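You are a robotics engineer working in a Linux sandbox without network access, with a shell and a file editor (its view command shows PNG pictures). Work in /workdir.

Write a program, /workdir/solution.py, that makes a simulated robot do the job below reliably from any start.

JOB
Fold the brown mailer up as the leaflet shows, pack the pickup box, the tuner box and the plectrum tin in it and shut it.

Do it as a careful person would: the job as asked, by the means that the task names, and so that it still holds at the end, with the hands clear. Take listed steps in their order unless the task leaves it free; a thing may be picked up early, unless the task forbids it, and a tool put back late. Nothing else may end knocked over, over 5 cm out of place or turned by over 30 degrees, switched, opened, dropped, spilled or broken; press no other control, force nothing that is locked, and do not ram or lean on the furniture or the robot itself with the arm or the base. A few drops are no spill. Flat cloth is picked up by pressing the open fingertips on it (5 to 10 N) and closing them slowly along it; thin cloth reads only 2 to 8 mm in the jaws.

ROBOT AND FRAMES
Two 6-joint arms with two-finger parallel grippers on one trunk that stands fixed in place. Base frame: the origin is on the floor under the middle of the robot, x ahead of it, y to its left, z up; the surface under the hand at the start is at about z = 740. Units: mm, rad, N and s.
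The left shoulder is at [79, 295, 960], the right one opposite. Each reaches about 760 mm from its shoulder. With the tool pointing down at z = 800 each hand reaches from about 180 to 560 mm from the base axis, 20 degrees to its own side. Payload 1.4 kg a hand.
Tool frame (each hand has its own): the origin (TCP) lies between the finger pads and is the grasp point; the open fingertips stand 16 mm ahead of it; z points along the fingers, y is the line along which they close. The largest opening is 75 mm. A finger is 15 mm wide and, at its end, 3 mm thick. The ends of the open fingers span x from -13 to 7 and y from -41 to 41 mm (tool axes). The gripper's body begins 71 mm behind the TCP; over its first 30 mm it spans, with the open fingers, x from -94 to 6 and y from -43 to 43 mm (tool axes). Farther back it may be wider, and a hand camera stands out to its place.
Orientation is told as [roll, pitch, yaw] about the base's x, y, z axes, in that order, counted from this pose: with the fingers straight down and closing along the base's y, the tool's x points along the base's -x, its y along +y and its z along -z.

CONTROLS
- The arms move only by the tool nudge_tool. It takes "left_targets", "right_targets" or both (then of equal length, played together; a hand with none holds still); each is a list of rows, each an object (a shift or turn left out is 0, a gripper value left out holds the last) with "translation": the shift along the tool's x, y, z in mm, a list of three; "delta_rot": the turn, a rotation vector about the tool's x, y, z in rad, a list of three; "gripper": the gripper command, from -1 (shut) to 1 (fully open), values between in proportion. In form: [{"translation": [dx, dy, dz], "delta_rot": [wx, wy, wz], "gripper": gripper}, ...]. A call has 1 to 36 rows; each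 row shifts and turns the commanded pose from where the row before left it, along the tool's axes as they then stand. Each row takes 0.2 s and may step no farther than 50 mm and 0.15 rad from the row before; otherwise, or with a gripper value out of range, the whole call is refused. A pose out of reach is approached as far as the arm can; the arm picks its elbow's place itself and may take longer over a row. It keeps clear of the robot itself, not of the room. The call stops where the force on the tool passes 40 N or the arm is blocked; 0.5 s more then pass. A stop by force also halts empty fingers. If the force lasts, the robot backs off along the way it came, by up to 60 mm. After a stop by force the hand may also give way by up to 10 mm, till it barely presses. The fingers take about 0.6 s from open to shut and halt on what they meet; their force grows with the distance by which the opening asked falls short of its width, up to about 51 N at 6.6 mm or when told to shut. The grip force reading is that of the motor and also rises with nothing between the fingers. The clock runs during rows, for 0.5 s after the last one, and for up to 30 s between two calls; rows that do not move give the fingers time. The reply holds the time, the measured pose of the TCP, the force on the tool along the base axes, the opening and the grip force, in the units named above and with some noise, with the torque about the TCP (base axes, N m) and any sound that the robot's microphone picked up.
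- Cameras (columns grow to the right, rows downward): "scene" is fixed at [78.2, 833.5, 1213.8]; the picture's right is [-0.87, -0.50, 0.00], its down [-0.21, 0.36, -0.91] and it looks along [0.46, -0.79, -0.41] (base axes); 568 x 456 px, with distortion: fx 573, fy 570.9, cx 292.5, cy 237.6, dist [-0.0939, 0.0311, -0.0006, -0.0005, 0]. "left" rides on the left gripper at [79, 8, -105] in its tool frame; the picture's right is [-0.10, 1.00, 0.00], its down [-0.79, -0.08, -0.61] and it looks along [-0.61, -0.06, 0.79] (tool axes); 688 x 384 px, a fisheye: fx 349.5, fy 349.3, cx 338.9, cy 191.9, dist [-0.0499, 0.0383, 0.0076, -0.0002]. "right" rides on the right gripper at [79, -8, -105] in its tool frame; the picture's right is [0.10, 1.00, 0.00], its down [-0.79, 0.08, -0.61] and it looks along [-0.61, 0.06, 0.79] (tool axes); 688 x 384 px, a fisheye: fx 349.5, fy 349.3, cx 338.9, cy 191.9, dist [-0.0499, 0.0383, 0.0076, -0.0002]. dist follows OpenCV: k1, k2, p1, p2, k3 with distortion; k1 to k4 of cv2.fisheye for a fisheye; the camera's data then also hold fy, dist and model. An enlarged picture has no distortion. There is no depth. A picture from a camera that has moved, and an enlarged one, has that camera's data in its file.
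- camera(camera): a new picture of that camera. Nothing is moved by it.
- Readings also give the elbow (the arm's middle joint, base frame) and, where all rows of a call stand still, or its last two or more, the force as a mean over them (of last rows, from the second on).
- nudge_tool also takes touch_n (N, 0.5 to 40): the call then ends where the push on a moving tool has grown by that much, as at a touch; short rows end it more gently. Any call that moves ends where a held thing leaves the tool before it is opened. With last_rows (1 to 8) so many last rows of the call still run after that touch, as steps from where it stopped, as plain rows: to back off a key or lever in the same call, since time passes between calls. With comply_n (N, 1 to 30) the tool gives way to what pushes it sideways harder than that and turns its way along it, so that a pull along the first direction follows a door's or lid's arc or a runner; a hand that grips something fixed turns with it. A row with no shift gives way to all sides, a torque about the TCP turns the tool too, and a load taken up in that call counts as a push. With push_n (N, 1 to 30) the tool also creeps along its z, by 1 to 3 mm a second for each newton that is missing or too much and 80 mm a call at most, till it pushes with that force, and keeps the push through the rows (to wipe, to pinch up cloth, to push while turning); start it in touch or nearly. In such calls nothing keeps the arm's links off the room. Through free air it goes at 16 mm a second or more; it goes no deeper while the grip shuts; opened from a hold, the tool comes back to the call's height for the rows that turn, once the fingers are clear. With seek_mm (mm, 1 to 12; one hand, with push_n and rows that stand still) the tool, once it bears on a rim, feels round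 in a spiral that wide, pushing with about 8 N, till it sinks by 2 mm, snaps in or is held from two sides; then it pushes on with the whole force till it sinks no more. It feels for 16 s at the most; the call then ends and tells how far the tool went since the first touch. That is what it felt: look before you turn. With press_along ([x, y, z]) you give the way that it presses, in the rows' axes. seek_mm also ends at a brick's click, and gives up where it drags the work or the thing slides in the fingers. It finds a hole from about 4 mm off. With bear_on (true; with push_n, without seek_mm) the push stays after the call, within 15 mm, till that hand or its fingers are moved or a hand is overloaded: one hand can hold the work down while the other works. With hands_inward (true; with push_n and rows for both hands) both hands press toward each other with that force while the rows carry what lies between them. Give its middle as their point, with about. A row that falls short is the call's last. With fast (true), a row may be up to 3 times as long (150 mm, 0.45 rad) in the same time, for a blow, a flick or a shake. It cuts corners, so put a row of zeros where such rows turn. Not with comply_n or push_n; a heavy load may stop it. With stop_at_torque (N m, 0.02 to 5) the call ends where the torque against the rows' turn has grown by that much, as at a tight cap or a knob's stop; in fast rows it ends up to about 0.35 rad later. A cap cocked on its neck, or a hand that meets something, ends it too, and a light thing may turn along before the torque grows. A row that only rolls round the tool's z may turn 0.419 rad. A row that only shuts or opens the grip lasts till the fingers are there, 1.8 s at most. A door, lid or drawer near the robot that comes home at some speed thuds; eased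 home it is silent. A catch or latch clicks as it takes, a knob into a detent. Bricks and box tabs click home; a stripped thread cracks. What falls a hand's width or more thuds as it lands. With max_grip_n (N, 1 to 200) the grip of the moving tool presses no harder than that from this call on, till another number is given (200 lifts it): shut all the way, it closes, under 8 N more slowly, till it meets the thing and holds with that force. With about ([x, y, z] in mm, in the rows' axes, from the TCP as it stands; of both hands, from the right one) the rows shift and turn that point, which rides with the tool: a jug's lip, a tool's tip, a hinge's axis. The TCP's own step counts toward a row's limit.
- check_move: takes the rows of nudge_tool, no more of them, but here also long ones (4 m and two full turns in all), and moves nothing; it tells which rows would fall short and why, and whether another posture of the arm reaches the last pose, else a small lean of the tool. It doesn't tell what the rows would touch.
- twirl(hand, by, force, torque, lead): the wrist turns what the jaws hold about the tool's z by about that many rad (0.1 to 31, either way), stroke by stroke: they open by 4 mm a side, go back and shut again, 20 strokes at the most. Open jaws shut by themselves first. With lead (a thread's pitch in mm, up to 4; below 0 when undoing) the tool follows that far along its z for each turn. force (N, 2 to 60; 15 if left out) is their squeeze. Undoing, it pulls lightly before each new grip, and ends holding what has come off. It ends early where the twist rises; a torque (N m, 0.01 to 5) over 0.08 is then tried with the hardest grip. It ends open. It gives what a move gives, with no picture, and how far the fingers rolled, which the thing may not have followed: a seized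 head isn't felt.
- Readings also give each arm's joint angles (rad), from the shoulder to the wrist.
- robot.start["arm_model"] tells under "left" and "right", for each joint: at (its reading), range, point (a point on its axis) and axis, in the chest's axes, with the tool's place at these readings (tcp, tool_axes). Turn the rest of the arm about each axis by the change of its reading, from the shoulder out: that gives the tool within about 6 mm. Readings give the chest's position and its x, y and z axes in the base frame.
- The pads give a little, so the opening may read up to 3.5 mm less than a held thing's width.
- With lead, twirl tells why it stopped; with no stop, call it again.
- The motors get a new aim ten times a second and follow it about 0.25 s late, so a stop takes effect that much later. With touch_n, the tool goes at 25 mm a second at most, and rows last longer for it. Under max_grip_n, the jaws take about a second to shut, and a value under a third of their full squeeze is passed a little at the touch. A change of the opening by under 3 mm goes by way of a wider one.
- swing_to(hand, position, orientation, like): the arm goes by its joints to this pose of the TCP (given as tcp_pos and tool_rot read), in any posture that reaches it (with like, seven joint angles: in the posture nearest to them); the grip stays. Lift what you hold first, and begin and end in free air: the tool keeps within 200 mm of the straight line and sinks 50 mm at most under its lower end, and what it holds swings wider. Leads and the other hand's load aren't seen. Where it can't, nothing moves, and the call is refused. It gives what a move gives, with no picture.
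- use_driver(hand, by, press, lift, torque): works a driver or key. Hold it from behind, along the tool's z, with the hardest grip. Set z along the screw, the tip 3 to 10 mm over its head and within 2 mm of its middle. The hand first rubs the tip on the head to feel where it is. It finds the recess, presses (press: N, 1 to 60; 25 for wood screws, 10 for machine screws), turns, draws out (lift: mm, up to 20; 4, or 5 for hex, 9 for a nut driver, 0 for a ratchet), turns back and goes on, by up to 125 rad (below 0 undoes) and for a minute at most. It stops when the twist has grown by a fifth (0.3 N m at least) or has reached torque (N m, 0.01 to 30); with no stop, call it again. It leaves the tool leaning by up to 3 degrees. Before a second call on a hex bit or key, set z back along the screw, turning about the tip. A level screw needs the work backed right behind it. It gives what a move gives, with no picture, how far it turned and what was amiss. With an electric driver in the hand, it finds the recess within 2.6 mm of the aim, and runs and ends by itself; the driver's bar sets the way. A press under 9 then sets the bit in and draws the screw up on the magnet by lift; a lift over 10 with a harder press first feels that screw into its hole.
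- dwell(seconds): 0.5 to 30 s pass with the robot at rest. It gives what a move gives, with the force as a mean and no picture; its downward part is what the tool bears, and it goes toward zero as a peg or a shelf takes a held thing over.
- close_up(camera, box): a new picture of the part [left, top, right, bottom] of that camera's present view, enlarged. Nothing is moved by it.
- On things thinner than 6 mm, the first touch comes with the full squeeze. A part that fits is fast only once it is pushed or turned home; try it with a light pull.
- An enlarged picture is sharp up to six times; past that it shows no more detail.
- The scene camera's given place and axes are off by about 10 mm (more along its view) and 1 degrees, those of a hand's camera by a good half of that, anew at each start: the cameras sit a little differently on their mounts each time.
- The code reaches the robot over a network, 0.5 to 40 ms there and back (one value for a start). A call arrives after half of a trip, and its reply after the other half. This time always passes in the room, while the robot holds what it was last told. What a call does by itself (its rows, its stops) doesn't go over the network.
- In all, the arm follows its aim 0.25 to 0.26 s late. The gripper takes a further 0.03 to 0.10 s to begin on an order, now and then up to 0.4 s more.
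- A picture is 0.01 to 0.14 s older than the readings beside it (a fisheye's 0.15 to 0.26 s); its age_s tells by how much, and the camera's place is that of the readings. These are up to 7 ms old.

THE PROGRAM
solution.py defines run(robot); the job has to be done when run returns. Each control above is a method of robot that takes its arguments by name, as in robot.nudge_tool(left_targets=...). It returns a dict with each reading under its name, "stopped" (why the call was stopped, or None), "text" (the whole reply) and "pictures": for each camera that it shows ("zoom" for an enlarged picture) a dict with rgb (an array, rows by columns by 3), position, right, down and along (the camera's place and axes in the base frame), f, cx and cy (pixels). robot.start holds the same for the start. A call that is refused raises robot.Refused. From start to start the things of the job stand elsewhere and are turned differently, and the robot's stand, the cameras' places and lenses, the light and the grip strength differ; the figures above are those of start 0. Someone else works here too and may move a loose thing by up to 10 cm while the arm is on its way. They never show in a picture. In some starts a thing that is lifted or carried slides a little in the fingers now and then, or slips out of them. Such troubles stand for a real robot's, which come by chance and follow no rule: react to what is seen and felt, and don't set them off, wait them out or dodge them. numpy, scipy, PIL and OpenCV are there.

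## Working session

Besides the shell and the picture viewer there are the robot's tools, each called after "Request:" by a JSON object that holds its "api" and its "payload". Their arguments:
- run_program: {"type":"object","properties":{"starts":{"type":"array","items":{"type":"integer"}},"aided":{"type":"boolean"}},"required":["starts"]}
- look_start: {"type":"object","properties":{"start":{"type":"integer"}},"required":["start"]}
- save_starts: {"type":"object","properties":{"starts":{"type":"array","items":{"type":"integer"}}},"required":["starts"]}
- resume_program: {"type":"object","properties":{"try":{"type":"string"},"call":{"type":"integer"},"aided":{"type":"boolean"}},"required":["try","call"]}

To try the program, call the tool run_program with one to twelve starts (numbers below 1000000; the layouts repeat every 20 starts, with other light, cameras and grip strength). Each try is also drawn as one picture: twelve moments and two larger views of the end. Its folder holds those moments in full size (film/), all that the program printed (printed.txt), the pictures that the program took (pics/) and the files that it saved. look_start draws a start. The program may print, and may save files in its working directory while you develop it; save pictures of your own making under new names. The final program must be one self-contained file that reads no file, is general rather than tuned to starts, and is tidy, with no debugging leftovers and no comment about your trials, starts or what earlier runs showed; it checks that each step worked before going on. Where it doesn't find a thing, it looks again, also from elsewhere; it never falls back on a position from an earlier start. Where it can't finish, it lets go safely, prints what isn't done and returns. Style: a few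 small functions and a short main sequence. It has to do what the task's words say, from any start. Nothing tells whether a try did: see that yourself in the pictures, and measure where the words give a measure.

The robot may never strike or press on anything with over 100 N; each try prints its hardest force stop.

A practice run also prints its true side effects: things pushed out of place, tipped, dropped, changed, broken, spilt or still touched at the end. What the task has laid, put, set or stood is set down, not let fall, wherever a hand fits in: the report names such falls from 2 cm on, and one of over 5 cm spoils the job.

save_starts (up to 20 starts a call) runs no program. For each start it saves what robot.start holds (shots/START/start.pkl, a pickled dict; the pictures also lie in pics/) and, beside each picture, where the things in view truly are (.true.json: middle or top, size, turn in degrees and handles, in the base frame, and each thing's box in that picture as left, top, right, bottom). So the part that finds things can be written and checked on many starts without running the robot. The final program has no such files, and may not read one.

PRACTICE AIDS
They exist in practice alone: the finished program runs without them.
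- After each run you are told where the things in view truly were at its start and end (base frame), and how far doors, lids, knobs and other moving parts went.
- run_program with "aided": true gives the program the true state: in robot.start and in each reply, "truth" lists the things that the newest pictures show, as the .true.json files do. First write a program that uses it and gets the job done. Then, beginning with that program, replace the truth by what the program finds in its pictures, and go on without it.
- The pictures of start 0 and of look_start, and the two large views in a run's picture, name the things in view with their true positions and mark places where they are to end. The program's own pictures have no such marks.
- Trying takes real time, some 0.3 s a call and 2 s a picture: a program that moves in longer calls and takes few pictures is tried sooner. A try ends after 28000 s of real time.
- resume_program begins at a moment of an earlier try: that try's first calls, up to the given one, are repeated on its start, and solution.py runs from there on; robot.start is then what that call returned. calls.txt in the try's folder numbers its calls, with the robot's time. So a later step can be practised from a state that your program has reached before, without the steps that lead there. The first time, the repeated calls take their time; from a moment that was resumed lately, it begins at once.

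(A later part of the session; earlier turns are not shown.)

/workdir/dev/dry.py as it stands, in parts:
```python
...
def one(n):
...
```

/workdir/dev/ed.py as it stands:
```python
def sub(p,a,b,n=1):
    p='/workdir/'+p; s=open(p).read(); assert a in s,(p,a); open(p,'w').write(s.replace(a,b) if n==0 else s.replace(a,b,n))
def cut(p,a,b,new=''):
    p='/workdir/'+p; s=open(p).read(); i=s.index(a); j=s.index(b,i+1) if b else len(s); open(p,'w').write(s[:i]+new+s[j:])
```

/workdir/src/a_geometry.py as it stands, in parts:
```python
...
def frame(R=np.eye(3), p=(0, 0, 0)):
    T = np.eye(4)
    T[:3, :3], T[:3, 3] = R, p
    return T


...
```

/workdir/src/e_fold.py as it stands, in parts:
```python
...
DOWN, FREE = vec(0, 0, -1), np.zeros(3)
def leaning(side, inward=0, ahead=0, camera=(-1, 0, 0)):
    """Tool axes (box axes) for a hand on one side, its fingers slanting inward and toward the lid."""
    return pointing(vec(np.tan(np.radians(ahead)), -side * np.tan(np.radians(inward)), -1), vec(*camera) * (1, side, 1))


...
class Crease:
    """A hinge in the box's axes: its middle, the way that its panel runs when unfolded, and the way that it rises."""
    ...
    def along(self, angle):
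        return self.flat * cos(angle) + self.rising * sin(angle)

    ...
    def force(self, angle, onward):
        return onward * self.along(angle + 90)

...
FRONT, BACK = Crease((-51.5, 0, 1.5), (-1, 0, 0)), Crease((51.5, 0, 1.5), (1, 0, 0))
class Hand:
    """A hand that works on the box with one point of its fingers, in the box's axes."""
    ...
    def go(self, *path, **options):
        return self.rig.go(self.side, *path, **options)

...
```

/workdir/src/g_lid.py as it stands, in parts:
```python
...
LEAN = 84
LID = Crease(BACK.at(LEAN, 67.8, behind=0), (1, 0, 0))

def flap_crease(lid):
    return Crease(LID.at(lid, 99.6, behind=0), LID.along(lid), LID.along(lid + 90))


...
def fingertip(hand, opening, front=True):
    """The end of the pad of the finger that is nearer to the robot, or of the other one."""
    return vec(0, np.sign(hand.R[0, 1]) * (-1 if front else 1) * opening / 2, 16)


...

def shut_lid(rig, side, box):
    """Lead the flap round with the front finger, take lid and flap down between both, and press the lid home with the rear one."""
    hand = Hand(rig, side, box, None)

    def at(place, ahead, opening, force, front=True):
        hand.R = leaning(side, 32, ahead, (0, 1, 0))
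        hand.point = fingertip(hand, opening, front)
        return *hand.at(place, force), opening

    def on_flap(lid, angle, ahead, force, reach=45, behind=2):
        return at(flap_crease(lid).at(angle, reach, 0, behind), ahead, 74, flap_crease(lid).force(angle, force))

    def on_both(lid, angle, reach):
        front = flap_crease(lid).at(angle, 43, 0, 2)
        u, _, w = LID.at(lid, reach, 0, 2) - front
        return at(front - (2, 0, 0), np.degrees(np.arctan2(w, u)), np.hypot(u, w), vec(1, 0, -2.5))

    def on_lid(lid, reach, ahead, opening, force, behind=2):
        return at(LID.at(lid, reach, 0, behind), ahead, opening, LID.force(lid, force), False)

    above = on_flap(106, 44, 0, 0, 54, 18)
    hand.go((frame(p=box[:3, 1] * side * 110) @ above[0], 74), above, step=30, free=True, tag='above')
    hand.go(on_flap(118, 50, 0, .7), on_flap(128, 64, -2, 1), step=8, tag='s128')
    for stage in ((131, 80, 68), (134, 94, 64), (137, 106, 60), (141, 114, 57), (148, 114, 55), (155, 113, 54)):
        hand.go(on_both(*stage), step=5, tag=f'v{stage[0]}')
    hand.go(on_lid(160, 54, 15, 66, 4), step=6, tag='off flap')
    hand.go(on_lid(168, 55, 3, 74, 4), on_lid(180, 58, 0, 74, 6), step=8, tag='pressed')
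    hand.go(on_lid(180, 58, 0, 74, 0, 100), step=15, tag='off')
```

```bash
cd /workdir; cat src/h_handling.py dev/devlib.py dev/e27.py dev/e28.py dev/br.sh dev/mk.sh dev/dry.py dev/ed.py dev/looks.py
```

```text
# ---------------------------------------------------------------- moving the things

WORK_X = 382


class Bench:
    """What is known of the table: the room on it, the things' frames, and the mailer's frame and angles."""

    def __init__(self, rig, box):
        self.box, self.angles, self.things = box, dict.fromkeys(PANELS, 0), {}
        views = []
        for x, y, ahead in ((300, 120, -8), (420, 120, 15), (420, 230, 15), (330, 230, 0)):
            rig.move({side: [(frame(leaning(side, 0, ahead), (x, side * y, 965)), 75)] for side in NAME})
            views += [rig.look(side) for side in NAME]
        for name in THINGS:
            share, T = max((sight_thing(view, name) for view in views), key=lambda sight: sight[0])
            self.things[name] = T if share > .55 else search_thing(rig, name, 0)
        self.room = Room(views, box, self.things)
        self.lane = self.room.lane()
        self.station = on_table(WORK_X, self.lane, 0)

    def look(self, rig, *sides):
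        """Bring the given hands, or both, to where they see the mailer, and find its place and angles anew."""
        sides = sides or NAME
        place = np.maximum(self.box[:3, 3] + (-85, 0, 170), (285, -np.inf, 0))
        rig.move({side: [tool(place + (0, side * 170, 0), leaning(side, 30, 4)), 75] for side in sides}, free=True, rest=1)
        self.box, self.angles = sight_mailer(rig, [rig.look(side) for side in sides], self.box, self.angles)

    def crowding(self, name, points):
        """How deep points of a hand would be in what stands around a thing."""
        height = np.clip(2 * (15 - self.room.at(points)), -100, 120)
        for other, T in self.things.items():
            if other != name:
                height = np.maximum(height, 30 - 3 * outside(T, THINGS[other], points))
        if self.angles['back'] > 45:
            height = np.maximum(height, 250 - 10 * outside(self.box @ frame(p=(10, 0, 0)), (140, 270), points))
        return np.clip(height + TABLE - points[:, 2], 0, 40).max()


def search_thing(rig, name, lane):
    """Look for a thing from one place after another."""
    for x, y, ahead in ((330, 240, 0), (420, 250, 15), (300, 240, -10), (330, 330, 0), (430, 330, 20)):
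        rig.move({side: [(frame(leaning(side, 5, ahead), (x, lane + side * y, 965)), 75)] for side in NAME})
        share, T = max((sight_thing(rig.look(side), name) for side in NAME), key=lambda sight: sight[0])
        if share > .55:
            return T
    raise Failed(f'the {name} is not to be seen')


def spun(T, degrees):
    return T @ frame(turn((0, 0, 1), degrees))


class Grasp:
    """A hold on a thing: across its width, or after an odd number of quarter turns its length, with the fingers slanting."""

    def __init__(self, name, side, quarters, askew, slant):
        self.name, self.side, self.quarters, self.askew, self.slant = name, side, quarters, askew, slant
        self.width = THINGS[name][1 - quarters % 2]
        self.opening = min(75, self.width + 22 + abs(askew) / 2)
        self.packs = quarters % 2 == 0 and 10 < slant < 35
        R = leaning(side, 0, slant)
        self.hold = frame(R, (*-(R @ (-5, 0, 10))[:2], 3.5 - (R @ lowest_tip(R, 0))[2]))

    def pose(self, T, askew=0):
        return spun(T, 90 * self.quarters + askew) @ self.hold

    def cost(self, bench, T, askew=0):
        pose = self.pose(T, askew)
        return (bench.crowding(self.name, apply(pose, np.vstack(hand_shape(self.opening)))) + abs(self.slant - 12) / 8 + abs(askew) / 3
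                + 3 * pose[0, 0] + 2 * (self.quarters % 2) + 8 * (self.side * (T[1, 3] - bench.box[1, 3]) < 0))

    def is_kept(self, rig):
        return abs(rig[self.side].width - self.width) < 7

    def in_reach(self, rig, T, askew=0):
        pose = self.pose(T, askew)
        return rig[self.side].reaches(backed(pose, 90), frame(p=(0, 0, 35)) @ pose, frame(p=(6, 0, 0)) @ pose)


def grasps(rig, bench, name, penalty):
    """The holds on a thing that are in reach, best first."""
    T = bench.things[name]
    holds = [Grasp(name, side, quarters, askew, slant) for side in NAME for quarters in range(4) for askew in (0, -18, 18)
             for slant in (0, 12, 22, 32, 42) if THINGS[name][1 - quarters % 2] + abs(askew) < 66]
    holds.sort(key=lambda hold: hold.cost(bench, T, hold.askew) + penalty * (not hold.packs))
    return (hold for hold in holds if hold.in_reach(rig, T, hold.askew))


def keep_out(bench, wing=None):
    """Distance of each cell from where the mailer and the hands will come low over the table."""
    work, outline = bench.station, [(u, v, 0) for u, v in mirrored(OUTLINE)]
    zones = [apply(work, corners((length, 2 * v, 0))[[0, 2, 6, 4]] + (u, 0, 0)) for u, length, v in ((-15, 100, 290), (5, 220, 190), (75, 350, 160))]
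    if wing:
        zones += [apply(blend(bench.box, flat_station(bench), share), outline) for share in np.linspace(0, 1, 6)]
        zones += [apply(bench.box, corners((90, 100, 0))[[0, 2, 6, 4]] + (195, wing * 130, 0))]
        zones += [apply(work, corners((190, 458, 0))[[0, 2, 6, 4]] - (40, 0, 0))]
    mask = np.ones(Room.CELLS.shape[:2], 'u1')
    for zone in zones:
        cv2.fillPoly(mask, [np.round((zone - Room.CELLS[0, 0])[:, 1::-1] / 5).astype('i4')], 0)
    return 5 * (distance_transform_edt(mask) - distance_transform_edt(1 - mask))


def flat_station(bench):
    """Where the blank is laid square to the robot: no nearer to the leaflet than need be."""
    return on_table(np.clip(bench.box[0, 3], 300, 345), bench.lane, 0)


def footprint(name, T):
    size = THINGS[name]
    return apply(T, grid(np.linspace(-.5, .5, 5) * size[0], np.linspace(-.5, .5, 3) * size[1], 0).reshape(-1, 3))


def free_spot(rig, bench, hold, spare):
    """A place out of the way at which a held thing can be put down, and later be taken for packing."""
    name, here = hold.name, bench.things[hold.name]

    def merit(T):
        points = footprint(name, T)
        gaps = [outside(other, THINGS[key], points).min() - 14 for key, other in bench.things.items() if key != name]
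        margin = min(bench.room.at(points).min() - 20, bench.room.at(points, spare).min(), *gaps)
        return min(margin, 20) - np.linalg.norm(T[:2, 3] - here[:2, 3]) / 50 - 3 * abs(T[1, 0])

    spots = [on_table(x, bench.lane + hold.side * v, yaw) for x in range(290, 640, 10) for v in range(150, 420, 10) for yaw in (0, 45, 90, 135)]
    spots = [spun(T, half) for T in sorted(spots, key=merit, reverse=True)[:250] for half in (0, 180)]
    spots.sort(key=lambda T: hold.cost(bench, T) / 2 - merit(T))
    for T in spots:
        if hold.in_reach(rig, T) and any(Grasp(name, hold.side, q, 0, slant).in_reach(rig, T) for q in (0, 2) for slant in (12, 25)):
            return T
    raise Failed(f'there is no room to put the {name} aside')


def pry_side(rig, box):
    """The side whose wing is better within reach."""
    def miss(side):
        pose = box @ tool(vec(180, side * 141, 50), leaning(side, 45))
        return rig[side].joints_for(pose, rig[side].at)[1] + pose[0, 3] / 10
    return min(NAME, key=miss)


def beside(bench, side, R=None):
    """A pose beside the mailer, at which a hand may turn freely."""
    return frame(leaning(side) if R is None else R, (335, bench.lane + side * 260, TABLE + 135))


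def still_there(rig, bench, side, name):
    """Look at a thing from nearby and note its place; False if that is not where it was."""
    before = bench.things[name]
    share, T = sight_thing(rig.look(side), name)
    note('   sight', name, share * 100., flat_place(T) if share else '', truthing(name))
    if share < .55:
        T = search_thing(rig, name, bench.lane)
    T = bench.things[name] = min((T, spun(T, 180)), key=lambda T: gap(T, before)[1])
    return share >= .55 and np.less(gap(T, before), (12, .2)).all()


def pick(rig, bench, name, penalty):
    """Take a thing up; gives the hold. One that will not do for packing counts as worse by the penalty."""
    for count in range(6):
        hold = next(grasps(rig, bench, name, penalty), None)
        if hold is None:
            raise Failed(f'the {name} is out of reach')
        side, pose = hold.side, hold.pose(bench.things[name], hold.askew)
        note('pick', name, side, hold.quarters, hold.askew, hold.slant, hold.cost(bench, bench.things[name], hold.askew))
        rig.move({side: [(beside(bench, side), hold.opening), beside(bench, side, pose[:3, :3])], -side: [parked(-side)]})
        for distance in (90, 45) if count < 3 else (90,):
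            rig.go(side, backed(hold.pose(bench.things[name], hold.askew), distance), free=True)
            if not still_there(rig, bench, side, name):
                break
        else:
            T = bench.things[name]
            rig.go(side, hold.pose(T, hold.askew), step=10)
            rig.go(side, 0, rest=2, tag='grasped')
            hold.hold[::2, 3] = (inverse(spun(T, 90 * hold.quarters + hold.askew)) @ rig[side].pose)[::2, 3]
            if hold.is_kept(rig):
                carry(rig, side, [frame(p=(0, 0, 38))], step=15, tag='lifted')
                if hold.is_kept(rig):
                    return hold
        rig.go(side, hold.opening, backed(pose, 90), beside(bench, side, pose[:3, :3]))
    raise Failed(f'the {name} could not be taken up')


def lower(rig, hold, pose):
    """Lower a held thing till it bears; False if something is in the way."""
    rig.go(hold.side, pose, 3 * DOWN, step=6, tag='set')
    return rig[hold.side].pose[2, 3] < pose[2, 3] + 7


def release(rig, hold):
    rig.go(hold.side, FREE, hold.width + 9, rest=2)
    rig.go(hold.side, backed(rig[hold.side].goal, 30), step=10, tag='left')


def put_aside(rig, bench, hold, spare):
    side, lift = hold.side, frame(p=(0, 0, 38))
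    for _ in range(4):
        spot = free_spot(rig, bench, hold, spare)
        pose = hold.pose(spot)
        halfway = on_table(*np.mean([flat_place(T @ inverse(hold.hold)) for T in (rig[side].goal, pose)], 0)) @ hold.hold
        rig.go(side, lift @ halfway, lift @ pose, step=25, free=True, tag='aside')
        if not hold.is_kept(rig) or lower(rig, hold, pose):
            break
        rig.go(side, (lift @ pose, FREE), step=15)
        spare = np.minimum(spare, outside(spot, THINGS[hold.name], Room.CELLS) - 25)
    release(rig, hold)
    bench.things[hold.name] = spot
    rig.go(side, (backed(pose, 90), 75))
    still_there(rig, bench, side, hold.name)
    rig.go(side, beside(bench, side, pose[:3, :3]), beside(bench, side))


def put_in(rig, bench, hold, level):
    """Bring a thing into the mailer from the front and set it down at a level; True if it is then seen there."""
    def at(u, v, w, ahead):
        R = turn((0, 1, 0), -ahead) @ turn((0, 0, 1), -90 * side)
        return bench.box @ tool(vec(u, side * v, w), R, vec(0, 0, THINGS[hold.name][2] / 2)) @ hold.hold

    side, here = hold.side, rig[hold.side].goal
    way = [beside(bench, side), at(-35, 190, 110, 15), at(-25, 70, 105, 20), at(0, 0, 95, 20)]
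    rig.go(side, backed(here, 50), beside(bench, side, here[:3, :3]), *way, step=30, free=True, tag='over')
    if hold.is_kept(rig):
        rig.go(side, at(10, 0, max(50, level + 25), 16), step=10, free=True, tag='in')
        lower(rig, hold, at(13, 0, level + 10, 12))
        release(rig, hold)
        rig.go(side, at(8, 0, level + 55, 16), step=15)
    rig.go(side, way[-1], (at(-20, 10, 125, 20), 75), step=25)
    share, T = sight_thing(rig.look(side), hold.name, level)
    note('   packed', hold.name, share * 100., flat_place(inverse(bench.box) @ T) if share else '', truthing(hold.name))
    rig.go(side, *way[-2::-1])
    return share > .3 and outside(bench.box, (70, 110), T[:3, 3]) == 0
# ---------------------------------------------------------------- DEV
import pickle, builtins, os
from PIL import Image
np.set_printoptions(precision=1,suppress=True,linewidth=200)
_LOG=open('log.txt','w')
def note(*a): builtins.print(*[f'{x:.1f}' if isinstance(x,float) else x for x in a],file=_LOG,flush=True)
QUIET=[0]; TR={}; S={}; FAR=[]
def far(*a): FAR.append(a)
def short(k): return ''.join(w[0] for w in k.split())
def tr(r):
    T={t['name'].replace('brown mailer ',''):t for t in r.get('truth',[])}; TR.update(T)
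    out=[]
    for k,t in T.items():
        if 'now' in t and abs(t['now']-S.get(('ang',k),0))>1.5: S['ang',k]=t['now']; out.append(f"{short(k)}={t['now']:.0f}")
        if k in('brown mailer','pickup box','tuner box','plectrum tin'):
            s=f"{short(k)}@{t['centre'][0]:.0f},{t['centre'][1]:.0f},{t['centre'][2]:.0f},{t['yaw']+90:.0f},{t['tilt']}"
            if s!=S.get(('pos',k)): S['pos',k]=s; out.append(s)
    return ' '.join(out)
class Spy:
    def __init__(s,robot): s._r=robot; s.start=robot.start; s.Refused=robot.Refused; s.n=0
    def __getattr__(s,k):
        def f(**kw):
            r=s.last=getattr(s._r,k)(**kw); s.n+=1
            if r.get('stopped') and 'left the tool' in r['stopped']: note(f'   [{s.n}] left the tool')
            return r
        return f
_move=Rig.move
def move(s,paths,tag='',**k):
    err=None
    try: ok=_move(s,paths,**k)
    except Failed as e: ok=False; err=e
    r=s.reply; f=lambda a:','.join(f'{x:.0f}' for x in a); B=S.get('box',np.eye(4))
    t=tr(r); snd=[l for l in r['text'].split('\n') if 'sound' in l or 'heard' in l]
    if tag or (t and not QUIET[0]) or not ok or snd:
        note(f'[{s.robot.n}]{tag}',*[f"{NAME[h][0]}:{f(apply(inverse(B)@s[h].pose,TIP))} e{f(B[:3,:3].T@(s[h].pose-s[h].goal)[:3,3])} F{f(B[:3,:3].T@s[h].force)} w{s[h].width:.0f}" for h in (NAME if S.get('both') else paths)],*snd,t)
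    if FAR: note('   FAR',len(FAR),*max(FAR,key=lambda a:a[2])); FAR.clear()
    if not ok: note('   STOP',r['stopped'],[l for l in r['text'].split('\n') if not l.startswith(('left_','right_','chest','time_s')) and 'joints allow' not in l])
    if err: raise err
    return ok
Rig.move=move
def begin(robot,run=None,call=None):
    rig=S['rig']=Rig(Spy(robot)); S['hist']={}
    if run:
        H=pickle.load(open(f'/workdir/runs/{run}/hist.pkl','rb')); n=max(k for k in H if k<=call); h=H[n]
        for sd,a in rig.arms.items(): v=h['arms'][sd]; a.errors,a.aim,a.opening,a.sent,a.push=v if len(v)>3 else (*v,v[1],np.zeros(3)); a.sent=np.r_[a.sent[:6],a.opening]
        S.update(h['S']); TR.update(h['TR']); rig.robot.n=call; S['hist']={k:v for k,v in H.items() if k<=n}; note('resumed',n)
    else:
        S['scene']=robot.start['pictures']['scene']; tr(robot.start)
        S['box']=calibrate(rig); t=TR.get('brown mailer')
        if t: S['W']=S['box']@inverse(on_table(*t['centre'][:2],t['yaw']+90))
        rig.go(LEFT,75,tag='calibrated')
    S['strict']=1
    return rig
def truebox():
    S.setdefault('W',S['box']@inverse(on_table(350,23,2)))
    t=TR['brown mailer']; S['box']=S['W']@on_table(*t['centre'][:2],t['yaw']+90); return S['box']
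def shot(rig,name,X=(0,0,50),half=170):
    if S.get('fake'): return
    v=View(S['scene']); X=apply(S['box'],X); c=v.pixels(X); h=half*v.picture['f']/apply(inverse(v.pose),X)[2]; H,W=v.light.shape
    r=rig.robot.close_up(camera='scene',box=[int(x) for x in(max(0,c[0]-h*1.25),max(0,c[1]-h),min(W,c[0]+h*1.25),min(H,c[1]+h))])
    im=r['pictures']['zoom']['rgb']; im=np.clip((im/255.)**.8*255*1.15,0,255).astype('u1')
    Image.fromarray(im).save(f's{rig.robot.n:03d}_{name}.png'); t=tr(r)
    if t: note(f'[{rig.robot.n}]pic {name}',t)
    return View(r['pictures']['zoom'])
def hand(rig,side,name):
    if S.get('fake'): return
    v=rig.look(side); Image.fromarray(v.picture['rgb']).save(f's{rig.robot.n:03d}_{name}.png'); t=tr(rig.robot.last)
    if t: note(f'[{rig.robot.n}]pic {name}',t)
    return v
def now(name):
    t=TR.get(name); return t['now'] if t else np.nan
def peek(rig,side):
    if not S.get('fake'): rig.look(side); tr(rig.robot.last)
def tipshot(rig,side,name,c=None,half=22):
    if S.get('fake'): return
    if c is None:
        v=rig.look(side); c=v.pixels(apply(rig[side].pose,S['tip']))
    r=rig.robot.close_up(camera=NAME[side],box=[int(x) for x in(c[0]-half*1.8,c[1]-half,c[0]+half*1.8,c[1]+half)]); tr(r)
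    Image.fromarray(r['pictures']['zoom']['rgb']).save(f's{rig.robot.n:03d}_{name}.png'); return c
def canreach(rig,side,T):
    """ask the controller about a straight move from the present aim"""
    a=rig[side]; q,miss=a.joints_for(T)
    if miss>2: return f'ik{miss:.0f}'
    step=inverse(a.chain(a.sent[:6])[0])@a.chain(q)[0]
    t=rig.robot.check_move(**{NAME[side]+'_targets':[{'translation':step[:3,3].tolist(),'delta_rot':rotvec(step[:3,:3]).tolist()}]})['text']
    import re
    m=re.search(r'row \d+: ([^\n;.]*)',t)
    return m.group(1)[-28:] if m else 'ok'

def guarded(f):
    def run(robot):
        try: f(robot)
        except Failed as e: note('FAILED',str(e)[:80]); shot(S.pop('rig'),'failed',(0,0,70),190)
    return run

def ang(rig,side,t):
    r=rig.reply; n=NAME[side]; a=[now(f'{n} {k}') for k in('outer wall','wall top','inner wall')]
    tab=88+68*cos(a[0])+7*cos(a[0]+a[1])+69*cos(sum(a)),1.5+68*sin(a[0])+7*sin(a[0]+a[1])+69*sin(sum(a))
    note('  ',t,vec(*a),'tab %.1f %.1f'%tab,'N',r[n+'_grasp_force'],'w',rig[side].width,'walls',now('front wall'),now('back wall'))

def pack_view(v):
    return dict(picture=v.picture,pose=v.pose,side=v.arm.side if v.arm else 0)

LONG={'front':'front wall','back':'back wall','lid':'lid','flap':'tuck flap',**{f'{n} {a}':f'{n} {b}' for n in('left','right') for a,b in(('front ear','front ear'),('back ear','back ear'),('outer','outer wall'),('top','wall top'),('inner','inner wall'),('wing','lid wing'))}}
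def truthing(name):
    tr(S['rig'].robot.last); t=TR.get(name)
    return '' if not t else 'true '+str(flat_place(S['W']@on_table(*t['centre'][:2],t['yaw'])))+f" z{t['centre'][2]} t{t['tilt']}"
_look=Rig.look
def look(s,side):
    v=_look(s,side); v.n=s.robot.n; v.t=tr(s.robot.last); v.seen=[t['name'].replace('brown mailer ','') for t in s.robot.last.get('truth',[])]
    if v.t: note(f'[{v.n}]pic',v.t)
    return v
Rig.look=look
LOOKS=[]
def true_mailer(): return truebox(),{k:now(v) for k,v in LONG.items()}
def record(rig,views,box,angles,out):
    LOOKS.append(dict(job=S.get('job'),prior=(box,dict(angles)),out=out,true=true_mailer() if TR else None,TR=dict(TR),W=S.get('W'),hands={h:(a.pose,a.width) for h,a in rig.arms.items()},card={h:a.card for h,a in rig.arms.items()},
        views=[dict(n=v.n,side=v.arm.side,pose=v.pose,seen=v.seen,picture={**v.picture,'rgb':cv2.imencode('.png',v.picture['rgb'])[1]}) for v in views]))
    with open('looks.pkl','ab') as f: pickle.dump(LOOKS.pop(),f)
_sight=globals().get('sight_mailer')
def sight_mailer(rig,views,box,angles):
    out=true_mailer() if S.get('aid') else _sight(rig,views,box,angles)
    record(rig,views,box,angles,out); S['box']=out[0]
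    note(f'[{rig.robot.n}]look',flat_place(out[0]),*[f'{short(k)}={v:.0f}' for k,v in out[1].items() if abs(v)>2]); return out
def mark(rig,bench):
    S['marks']={**S.get('marks',{}),rig.robot.n:S['job']}; note('   mark',rig.robot.n)
    pickle.dump(dict(bench=bench.__dict__|{'room':bench.room.room},card={h:a.card for h,a in rig.arms.items()},arms={h:(a.errors,a.aim,a.opening,a.sent,a.push) for h,a in rig.arms.items()},S={k:v for k,v in S.items() if k not in('hist','rig')},TR=dict(TR)),open(f'mark{rig.robot.n}.pkl','wb'))
def restore(robot,run,call):
    rig=S['rig']=Rig(Spy(robot)); S['hist']={}; M=pickle.load(open(f'/workdir/runs/{run}/mark{call}.pkl','rb')); S.update(M['S']); TR.update(M['TR']); rig.robot.n=call
    for h,a in rig.arms.items(): a.errors,a.aim,a.opening,a.sent,a.push=M['arms'][h]; a.card=M['card'][h]
    b=Bench.__new__(Bench); b.__dict__.update(M['bench']); b.room=Room.__new__(Room); b.room.room=M['bench']['room']
    return rig,b
def job(robot,aid=1,run=None,call=None,until=None,tries=2):
    if run: rig,bench=restore(robot,run,call); skip=S['job']
    else:
        rig=begin(robot); S['strict']=0; bench=Bench(rig,S['box']); skip=None; note('lane',bench.lane)
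        for n,T in bench.things.items(): note('   thing',n,flat_place(T),truthing(n))
    S['aid']=aid; S['tries']=tries; S['strict']=0
    try:
        for st in steps(rig,bench):
            if st[0]==until: S['job']=until; mark(rig,bench); break
            if skip and st[0]!=skip: continue
            skip=None; attempt(rig,bench,*st)
        note('DONE',rig.reply['time_s'])
    except Failed as e: note('FAILED',str(e)[:80],rig.reply['time_s'])
    shot(rig,'end',(0,0,70),190)
def run(robot): job(robot,1)
def run(robot): job(robot,1,'081_start5',372,tries=1)
#!/bin/bash
# br.sh run : brief of all starts
cd /workdir; for d in $(ls -dv runs/$1_start*); do echo "${d#runs/}: $(grep -E '^==|TROUBLE|FAILED|DONE' $d/log.txt | sed -E 's/^== (the )?//; s/ 0 [0-9.]+$//; s/ ([1-3]) [0-9.]+$/ #\1/' | cut -c1-${W:-110} | paste -sd'|')"; done
#!/bin/bash
cd /workdir; cat src/[a-y]_*.py dev/devlib.py dev/$1.py > solution.py; python3 -m py_compile solution.py
"""dry.py [starts]: whole job with perfect arms and scripted outcomes; prints reach misses"""
import sys,pickle,os,numpy as np,glob
d='/tmp/fk'+''.join(sys.argv[1:2]); os.makedirs(d,exist_ok=True); os.chdir(d)
def one(n):
    G={}; exec(compile(open('/workdir/solution.py').read(),'solution.py','exec'),G); S=G['S']; S['fake']=1
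    st=pickle.load(open(f"/workdir/shots/{n}/start.pkl",'rb')); D=pickle.load(open('/workdir/dev/benches.pkl','rb'))[n]
    class Fake:
        Refused=ValueError
        def __init__(s): s.arms={sd:G['Arm'](sd,st) for sd in(1,-1)}; s.t=0; s.start={**st,**s.reply()}
        def reply(s):
            r={'stopped':None,'text':'','time_s':float(s.t)}
            for a in s.arms.values():
                T=a.chain(a.joints)[0]; n=a.name; q=np.zeros(7); q[a.JOINTS]=a.joints
                r.update({n+'_tcp_pos':T[:3,3],n+'_tool_rot':G['Rotation'].from_matrix(T[:3,:3]*[-1,1,-1]).as_euler('xyz'),n+'_joint angles':q,n+'_grip_width':a.width,n+'_ft_force':[0,0,0],n+'_grasp_force':0})
            return r
        def dwell(s,seconds): s.t+=seconds; return s.reply()
        def nudge_tool(s,**k):
            for a in s.arms.values():
                for row in k.get(a.name+'_targets',[]):
                    t,w=np.array(row['translation']),np.array(row.get('delta_rot',[0,0,0]))
                    assert np.linalg.norm(t)<=50 and np.linalg.norm(w)<=.15,row
                    a.joints=a.solve(a.chain(a.joints)[0]@G['offset'](np.r_[t,w]),a.joints)[0]
                    if "gripper" in row: a.width=max(2,(row["gripper"]+1)*37.5)
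            s.t+=.5+.2*max(len(v) for q,v in k.items() if 'targets' in q); return s.reply()
    rig=S['rig']=G['Rig'](G['Spy'](Fake()))
    for h in(1,-1): rig[h].errors=D['errors'][h]; rig[h].card=(0,0)
    C=pickle.load(open('/workdir/dev/benches.pkl','rb'))[n]; B=G['Bench']; b=B.__new__(B); b.things=C['things']; b.box=S['box']=D['box']; b.angles=dict.fromkeys(G['PANELS'],0)
    b.room=G['Room'].__new__(G['Room']); b.room.room=C['room']; b.lane=b.room.lane(); b.station=G['on_table'](G['WORK_X'],b.lane,0)
    A=dict(b.angles); N=G['NAME']; LV={}
    def wrap(f,g):
        o=G[f]
        def w(*a,**k): r=o(*a,**k); A.update(g(*a)); return r
        G[f]=w
    wrap('start_walls',lambda *a:{'back':38,'front':13,'left wing':24,'right wing':24}); wrap('fold_back',lambda *a:{'back':83}); wrap('fold_front',lambda *a:{'front':83})
    wrap('fold_ear',lambda r,s,bx,w,*a:{f"{N[s]} {'front' if w is G['FRONT'] else 'back'} ear":82,'front':66,'back':66}); wrap('flatten_wing',lambda r,s,*a:{N[s]+' wing':9,'back':85})
    wrap('fold_side',lambda r,s,*a:{N[s]+' outer':90,N[s]+' inner':90,N[s]+' top':88}); wrap('fold_wing',lambda r,s,*a:{N[s]+' wing':100}); wrap('crease_flap',lambda *a:{'flap':42,'lid':20}); wrap('shut_lid',lambda *a:{'lid':93,'flap':88})
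    G['sight_mailer']=lambda rig,v,box,ang:(S.__setitem__('box',box),(box,dict(A)))[1]; G['Rig'].look=lambda s,side:None; G['truthing']=lambda n:''; G['mark']=lambda *a:0
    G['sight_thing']=lambda v,name,level=0:(1.,b.box if level else b.things[name]); G['Grasp'].is_kept=lambda *a:True
    try:
        for s in G['steps'](rig,b): G['attempt'](rig,b,*s)
    finally:
        L=open('log.txt').read().split('\n'); out=[]; job=''
        for i,l in enumerate(L):
            if l.startswith('=='): job=l[3:20]
            if l.startswith('['): tag=l.split()[0].split(']')[1]
            if 'FAR' in l:
                import re; m=float(re.search(r'\] ([\d.]+) \[',l)[1])
                if m>4: out.append(f"{job.rsplit(' ',2)[0]}/{tag if L[i-1][0]=='[' else '?'}:{l.split()[2][0]}{m:.0f}")
            if 'TROUBLE' in l: out.append(l[:50])
        print(n,'lane',b.lane,'t',round(rig.reply['time_s']),'calls',rig.robot.n,'; '.join(out),flush=True)
for n in map(int,sys.argv[1:] or '0 1 2 3 5 7 9 11 12 13 14 17'.split()): one(n)
def sub(p,a,b,n=1):
    p='/workdir/'+p; s=open(p).read(); assert a in s,(p,a); open(p,'w').write(s.replace(a,b) if n==0 else s.replace(a,b,n))
def cut(p,a,b,new=''):
    p='/workdir/'+p; s=open(p).read(); i=s.index(a); j=s.index(b,i+1) if b else len(s); open(p,'w').write(s[:i]+new+s[j:])
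import sys; sys.path.insert(0,'/workdir/dev')
from pics import *
class Stub: pass
def looks(d):
    f=open(d+'/looks.pkl','rb')
    while 1:
        try: L=pickle.load(f)
        except EOFError: return
        L['name']=d.split('/')[-1].replace('_start','/')+f":{L['views'][0]['n']}"; yield L
def build(L):
    rig=Stub(); rig.arms={}
    for h,(T,w) in L['hands'].items(): a=rig.arms[h]=Stub(); a.pose,a.width,a.side,a.card=T,w,h,L['card'][h]
    V=[]
    for p in L['views']:
        v=View({**p['picture'],'rgb':cv2.imdecode(p['picture']['rgb'],1)}); v.pose=p['pose']; v.arm=a=rig.arms[p['side']]; v.hand,v.opening=a.pose,a.width; v.seen=p['seen']; V.append(v)
    return rig,V
def bright(im): return np.clip((im/255.)**.75*255*1.1,0,255).astype('u1')
def wire(v,box,ang,im,col=(0,255,0)):
    for n,M in folded(ang).items():
        o=np.array([(u,w,1.5) for u,w in PANELS[n][3]]); o=np.vstack([np.linspace(a,b,6) for a,b in zip(o,np.roll(o,-1,0))])
        cv2.polylines(im,[np.int32(v.pixels(apply(box@M,o))*8)],True,col,1,cv2.LINE_AA,3)
    return im
def sheet(ims,cols,f=1,out='/tmp/g.png'):
    ims=[cv2.resize(i,None,fx=f,fy=f,interpolation=cv2.INTER_AREA) for i in ims]; ims+=[ims[0]*0]*(-len(ims)%cols)
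    Image.fromarray(np.vstack([np.hstack(ims[k:k+cols]) for k in range(0,len(ims),cols)])).save(out)
```

```bash
cd /workdir; for s in 20 25; do echo "--- $s"; awk '/== shutting the lid 0/{p=1} /== shutting the lid 1/{p=0} p' runs/082_start$s/log.txt | cut -c1-170; done; for s in 20 22 23 25 31 35 36; do grep -A1 "== shutting" runs/082_start$s/log.txt | grep mark | paste -sd' '; done
```

```text
--- 20
== shutting the lid 0 933.6
   mark 399
[400] l:-0,102,74 e1,4,2 F0,1,0 w13 fw=89
[401]hold l:-4,86,60 e-2,2,-3 F-1,2,23 w14 bm@388,99,741,-2,0 pb@403,104,752,177,0 tb@399,105,769,177,0 pt@395,103,786,-3,0
[402]bear l:-4,86,61 e-2,2,-3 F-0,2,22 w14 
[405]look [386.3  98.7  -2.4] f=89 b=87 l=-5 lfe=90 lbe=90 lo=90 lt=90 li=90 lw=104 rfe=89 rbe=89 ro=90 rt=91 ri=88 rw=103
[406] r:73,-48,197 e2,-2,5 F-1,-1,-0 w60 pb@403,103,752,177,0 tb@399,104,769,177,0
[407]gripped r:72,-45,194 e1,1,2 F-1,-1,1 w2 
[408]c84 r:64,-46,194 e3,-0,3 F1,2,3 w2 tf=25
[409]c84 r:54,-46,187 e3,-0,3 F-1,-2,3 w2 bm@388,99,742,-2,0 tb@399,104,770,177,0 tf=56 bw=86
[410]c78 r:60,-48,175 e4,-2,4 F-2,-4,3 w2 tf=91 l=-7
[411]c100 r:24,-46,180 e5,-0,5 F-0,-5,3 w2 bm@387,98,742,-2,0 pb@403,103,752,176,0 tb@398,104,770,177,0 pt@395,102,786,-3,0 tf=66 l=10
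[412]c115 r:-1,-47,177 e5,-1,9 F1,-5,2 w2 bm@387,98,741,-2,0 tb@398,104,769,177,0 pt@394,102,786,-3,0 tf=58 l=14
[413]c126 r:-19,-46,168 e4,-1,12 F1,-6,4 w2 bm@387,98,742,-2,0 pb@402,103,752,176,0 tb@398,104,770,176,0 tf=52 l=24
   FAR 1 right [354.   39.5 896.9] 4.7 [ 0.9  0.6  2.6 -1.5  1.3 -1.4]
[414]c118 r:-6,-47,175 e5,-1,10 F-0,-4,0 w2 bm@387,99,741,-3,0 tb@398,104,769,176,0 pt@394,102,786,-4,0 tf=55 l=16
[415]c109 r:10,-47,182 e5,-1,8 F-3,-6,1 w2 bm@387,99,742,-3,0 tb@398,104,770,176,0 l=8
[416]let go r:-23,-112,188 e0,2,-1 F1,1,-1 w44 bm@387,98,741,-3,0 tb@398,104,769,176,0 bw=91
[417] r:-77,-173,169 e0,1,-1 F-1,1,-0 w75 tf=45
[419]look [385.3  97.7  -3.4] f=89 b=91 l=8 f=45 lfe=91 lbe=90 lo=90 lt=90 li=90 lw=103 rfe=89 rbe=89 ro=90 rt=91 ri=88 rw=103
[420]above r:32,3,208 e1,3,1 F-1,-1,-0 w75 
[421]s128 r:-8,-1,142 e2,-1,3 F1,1,3 w75 tf=79 l=30
[422]v131 r:-14,-1,127 e2,-1,4 F1,1,3 w60 tb@398,103,769,176,0 tf=89 l=36
[423]v134 r:-20,-2,113 e-5,-2,0 F-2,1,3 w57 pb@402,102,752,176,0 l=47
[424]v137 r:-21,-2,106 e-9,-2,0 F-1,2,4 w52 tf=96 l=54
[425]v141 r:-22,-2,98 e-11,-2,-0 F-2,-1,6 w50 tf=100 l=59
[426]v148 r:-26,-1,88 e-13,-1,-2 F-5,-2,4 w51 tf=95 l=68 fw=91
[427]v155 r:-31,2,79 e-16,2,-2 F-5,-0,9 w53 tf=89 l=75
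[428]off flap r:-36,-2,74 e-12,-2,-6 F-1,-1,3 w66 pt@394,101,786,-4,0 tf=54 l=82
[429]pressed r:-39,-2,76 e-2,-2,5 F-2,-1,8 w74 l=86 tf=50
[430]off r:-40,-3,165 e-3,-2,-4 F0,-1,-2 w74 l=49
[431] l:-6,86,67 e-2,-2,3 F-2,1,1 w13 bm@387,97,741,-3,0
[439]look [385.3  96.7  -3.4] f=91 b=91 l=49 f=49 lfe=90 lbe=90 lo=90 lt=90 li=90 lw=103 rfe=90 rbe=89 ro=90 rt=91 ri=88 rw=103
--- 25
== shutting the lid 0 970.1
   mark 423
[424] l:-0,99,76 e2,1,4 F1,-0,0 w12 l=-6
[425]hold l:-3,86,60 e-1,2,-4 F0,3,21 w14 bm@391,-36,741,-2,0 pb@404,-38,752,178,0 tb@400,-34,769,-4,0 pt@402,-37,786,179,0 lwt=94 liw=85
[426]bear l:-3,86,60 e-1,2,-3 F1,4,22 w14 
[429]look [383.5 -41.9  -2.4] f=89 b=85 l=-6 lfe=90 lbe=90 lo=90 lt=94 li=85 lw=104 rfe=89 rbe=89 ro=90 rt=90 ri=90 rw=104
[431]gripped r:71,-45,191 e-0,1,-1 F-1,0,0 w2 l=-2
[432]c84 r:61,-47,191 e-1,-1,0 F2,0,2 w2 tf=22
[433]c84 r:51,-47,184 e0,-1,0 F-0,0,2 w2 bm@391,-37,741,-2,0 tf=53
[434]c78 r:58,-49,173 e2,-2,1 F-1,-0,2 w2 tf=89 l=-8
[435]c100 r:21,-46,177 e2,0,2 F1,2,-0 w2 tf=65 l=9
[436]c115 r:-5,-45,172 e1,1,5 F3,1,4 w2 tf=53 l=17
[437]c126 r:-20,-45,164 e2,1,5 F2,2,3 w2 bm@391,-37,742,-2,0 tb@400,-34,770,-4,0 tf=46 l=27
   FAR 2 right [ 351.2 -101.1  896.9] 14.0 [ 0.4  0.3  3.  -1.5  0.8 -1.5]
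[438]c118 r:-9,-47,171 e2,-1,5 F-0,-0,1 w2 tf=50 l=20
[439]c109 r:6,-47,177 e1,-1,3 F-3,-1,0 w2 bm@391,-37,741,-2,0 tb@400,-34,769,-4,0 l=12 rwt=90
[440]let go r:-25,-114,187 e-1,0,-2 F3,1,-1 w44 l=10 bw=91
[441] r:-79,-174,170 e-1,-0,0 F-1,0,0 w74 tb@400,-35,769,-4,0 tf=44
[443]look [383.5 -42.9  -2.4] f=89 b=91 l=10 f=44 lfe=90 lbe=90 lo=90 lt=94 li=85 lw=103 rfe=89 rbe=89 ro=90 rt=90 ri=90 rw=103
[444]above r:32,-3,209 e1,-3,2 F-1,-0,0 w74 
[445]s128 r:-9,1,142 e1,1,3 F1,1,3 w74 tf=78 l=30
[446]v131 r:-15,1,125 e1,1,3 F-0,-0,4 w60 tf=90 l=34
[447]v134 r:-18,-0,111 e-3,0,-2 F-1,-0,2 w57 tf=96 l=45
[448]v137 r:-19,-1,102 e-6,-1,-3 F-1,0,3 w53 tf=102 l=52
[449]v141 r:-17,0,95 e-6,0,-3 F0,0,3 w52 tf=112 l=56
[450]v148 r:-16,-1,87 e-3,-0,-3 F-2,0,3 w51 pt@402,-38,786,179,0 tf=115 l=61
[451]v155 r:-18,-0,79 e-3,-0,-2 F-2,0,5 w52 l=67
[452]off flap r:-23,-0,81 e-0,-0,-0 F1,-0,4 w67 tf=106
[453]pressed r:-28,-1,69 e8,-1,-2 F0,0,4 w74 l=92 tf=88
[454]off r:-36,1,166 e1,1,-2 F-1,-1,-2 w74 
[455] l:-2,85,66 e-0,-0,2 F1,1,1 w13 bm@391,-38,741,-2,0 pb@404,-39,752,178,0
[456] l:-6,98,68 e-4,-2,-4 F2,-0,-1 w12 bm@391,-37,741,-2,0
[463]look [383.5 -42.9  -2.4] f=89 b=91 l=92 f=88 lfe=90 lbe=90 lo=90 lt=94 li=85 lw=103 rfe=90 rbe=90 ro=90 rt=90 ri=90 rw=103
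DONE 1034.8
   mark 399    mark 439
   mark 402
   mark 486    mark 526
   mark 423
   mark 409    mark 449
   mark 419
   mark 421
```

```bash
cd /workdir; dev/py - <<'E'
from ed import *
sub('src/g_lid.py','''def flap_crease(lid):
    return Crease(LID.at(lid, 99.6, behind=0), LID.along(lid), LID.along(lid + 90))
''','''def flap_crease(lid, lean=LEAN):
    return Crease(BACK.at(lean, 67.8, behind=0) + 99.6 * LID.along(lid), LID.along(lid), LID.along(lid + 90))
''')
cut('src/g_lid.py','def shut_lid',None,'''def shut_lid(rig, side, box):
    """Lead the flap round with the front finger, take lid and flap down between both, and press the lid home with the rear one."""
    hand = Hand(rig, side, box, None)

    def at(place, ahead, opening, force, front=True):
        hand.R = leaning(side, 32, ahead, (0, 1, 0))
        hand.point = fingertip(hand, opening, front)
        return *hand.at(place, force), opening

    def on_flap(lid, angle, ahead, opening, onward, down=0, reach=44, behind=2):
        flap = flap_crease(lid, 91)
        return at(flap.at(angle, reach, 0, behind), ahead, opening, flap.force(angle, onward) + down * DOWN)

    def on_lid(lid, reach, ahead, opening, force, behind=2):
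        return at(LID.at(lid, reach, 0, behind), ahead, opening, LID.force(lid, force), False)

    above = on_flap(101, 44, 0, 74, 0, 0, 54, 18)
    hand.go((frame(p=box[:3, 1] * side * 110) @ above[0], 74), above, step=30, free=True, tag='above')
    for stage in ((114, 54, 0, 74, .7), (131, 68, 3, 74, 1.1), (136, 80, 6, 74, 1.6), (136, 95, 9, 70, 2.3), (136, 108, 13, 61, 2.8),
                  (138, 115, 16, 56, 3), (141, 119, 19, 51, 2.5, 1.5), (147, 119, 24, 51, 2, 2.5), (155, 119, 29, 52, 2, 2.5)):
        hand.go(on_flap(*stage), step=6, tag=f'v{stage[0]},{stage[1]}')
    hand.go(on_lid(160, 54, 15, 66, 4), step=6, tag='off flap')
    hand.go(on_lid(168, 55, 3, 74, 4), on_lid(180, 58, 0, 74, 6), step=8, tag='pressed')
    hand.go(on_lid(180, 58, 0, 74, 0, 100), step=15, tag='off')
''')
E
echo "def run(robot): job(robot,1,'082_start20',399,tries=1)" > dev/e28.py; dev/mk.sh e28; python3 dev/dry.py 0 3
```

```text
0 lane 90 t 802 calls 269 the right side/around:r5; the right side/flat:r9; the right side/off:r8; the lid's/?:l9; the lid's/?:l6; the lid's/?:l18; the lid's/behind:l6; shutting the/c126:r6
3 lane 20 t 831 calls 292 shutting the/c126:r14
```

Request:
{"api": "resume_program", "payload": {"try": "082_start20", "call": 399, "aided": true}}

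```text
start 20: the program ran to its end; ended at 931 s after 18 calls; force stops 1, the hardest at 40 N; side effects: none; picture: runs/083_start20/film.png
truly, at the start (base frame, mm): brown mailer middle [378.0, 130.0, 741.0], turned -112.0 degrees; pickup box middle [511.0, 378.0, 749.0], turned -94.0 degrees; brown mailer inside top [382.0, 129.0, 743.0], turned -112.0 degrees; tuner box middle [480.0, -163.0, 748.0], turned -37.0 degrees; plectrum tin middle [357.0, -183.0, 748.0], turned -171.0 degrees; brown mailer right inner wall middle [304.0, -51.0, 741.0], turned to -0.0 degrees (shut 90.0, open 0.0); brown mailer right wall top middle [318.0, -18.0, 741.0], turned to -0.0 degrees (shut 90.0, open 0.0); brown mailer right outer wall middle [332.0, 17.0, 741.0], turned to 0.0 degrees (shut 90.0, open 0.0); brown mailer right back ear middle [415.0, -1.0, 741.0], turned to 0.0 degrees (shut 90.0, open 0.0); brown mailer left front ear middle [341.0, 262.0, 741.0], turned to -0.0 degrees (shut 90.0, open 0.0); brown mailer left outer wall middle [425.0, 244.0, 741.0], turned to -0.0 degrees (shut 90.0, open 0.0); brown mailer right front ear middle [260.0, 63.0, 741.0], turned to -0.0 degrees (shut 90.0, open 0.0); brown mailer left wall top middle [439.0, 278.0, 741.0], turned to -0.0 degrees (shut 90.0, open 0.0); brown mailer front wall middle [299.0, 163.0, 741.0], turned to 0.0 degrees (shut 90.0, open 0.0); brown mailer left inner wall middle [453.0, 312.0, 741.0], turned to -0.0 degrees (shut 90.0, open 0.0); brown mailer right lid wing middle [496.0, -28.0, 741.0], turned to 0.0 degrees (shut 90.0, open 0.0)
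truly, at the end (base frame, mm): brown mailer middle [474.0, 46.0, 741.0], turned -82.0 degrees; pickup box middle [511.0, 378.0, 749.0], turned -94.0 degrees; brown mailer inside top [478.0, 47.0, 743.0], turned -82.0 degrees; tuner box middle [480.0, -163.0, 748.0], turned -37.0 degrees; plectrum tin middle [580.0, -175.0, 748.0], turned 180.0 degrees; brown mailer left front ear middle [434.0, 125.0, 774.0], turned to 93.1 degrees (shut 90.0, open 0.0); brown mailer left inner wall middle [445.0, 240.0, 743.0], turned to 0.3 degrees (shut 90.0, open 0.0); brown mailer left wall top middle [450.0, 204.0, 742.0], turned to 0.6 degrees (shut 90.0, open 0.0); brown mailer left lid wing middle [523.0, 156.0, 858.0], turned to 0.7 degrees (shut 90.0, open 0.0); brown mailer left outer wall middle [456.0, 167.0, 742.0], turned to 0.3 degrees (shut 90.0, open 0.0); brown mailer left back ear middle [493.0, 138.0, 776.0], turned to 82.8 degrees (shut 90.0, open 0.0); brown mailer right wall top middle [486.0, -38.0, 810.0], turned to 86.9 degrees (shut 90.0, open 0.0); brown mailer right lid wing middle [550.0, -45.0, 858.0], turned to 7.6 degrees (shut 90.0, open 0.0); brown mailer right outer wall middle [487.0, -41.0, 776.0], turned to 89.6 degrees (shut 90.0, open 0.0); brown mailer right inner wall middle [486.0, -34.0, 777.0], turned to 92.5 degrees (shut 90.0, open 0.0); brown mailer front wall middle [423.0, 39.0, 775.0], turned to 91.1 degrees (shut 90.0, open 0.0)
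truly, parts that move: brown mailer right inner wall turns from 90 (shut) to 0 (open) degrees: -0 at the start, -0 to 127.1 on the way, 92.5 at the end; brown mailer right wall top turns from 90 (shut) to 0 (open) degrees: -0 at the start, -1.7 to 93.1 on the way, 86.9 at the end; brown mailer right outer wall turns from 90 (shut) to 0 (open) degrees: 0 at the start, 0 to 90.6 on the way, 89.6 at the end; brown mailer right back ear turns from 90 (shut) to 0 (open) degrees: 0 at the start, -23.2 to 140.8 on the way, 89.4 at the end; brown mailer left front ear turns from 90 (shut) to 0 (open) degrees: -0 at the start, -4.1 to 155.7 on the way, 93.1 at the end; brown mailer left outer wall turns from 90 (shut) to 0 (open) degrees: -0 at the start, -0 to 3.3 on the way, 0.3 at the end; brown mailer right front ear turns from 90 (shut) to 0 (open) degrees: -0 at the start, -4.1 to 166.7 on the way, 89.8 at the end; brown mailer left wall top turns from 90 (shut) to 0 (open) degrees: -0 at the start, -0 to 0.9 on the way, 0.6 at the end
```

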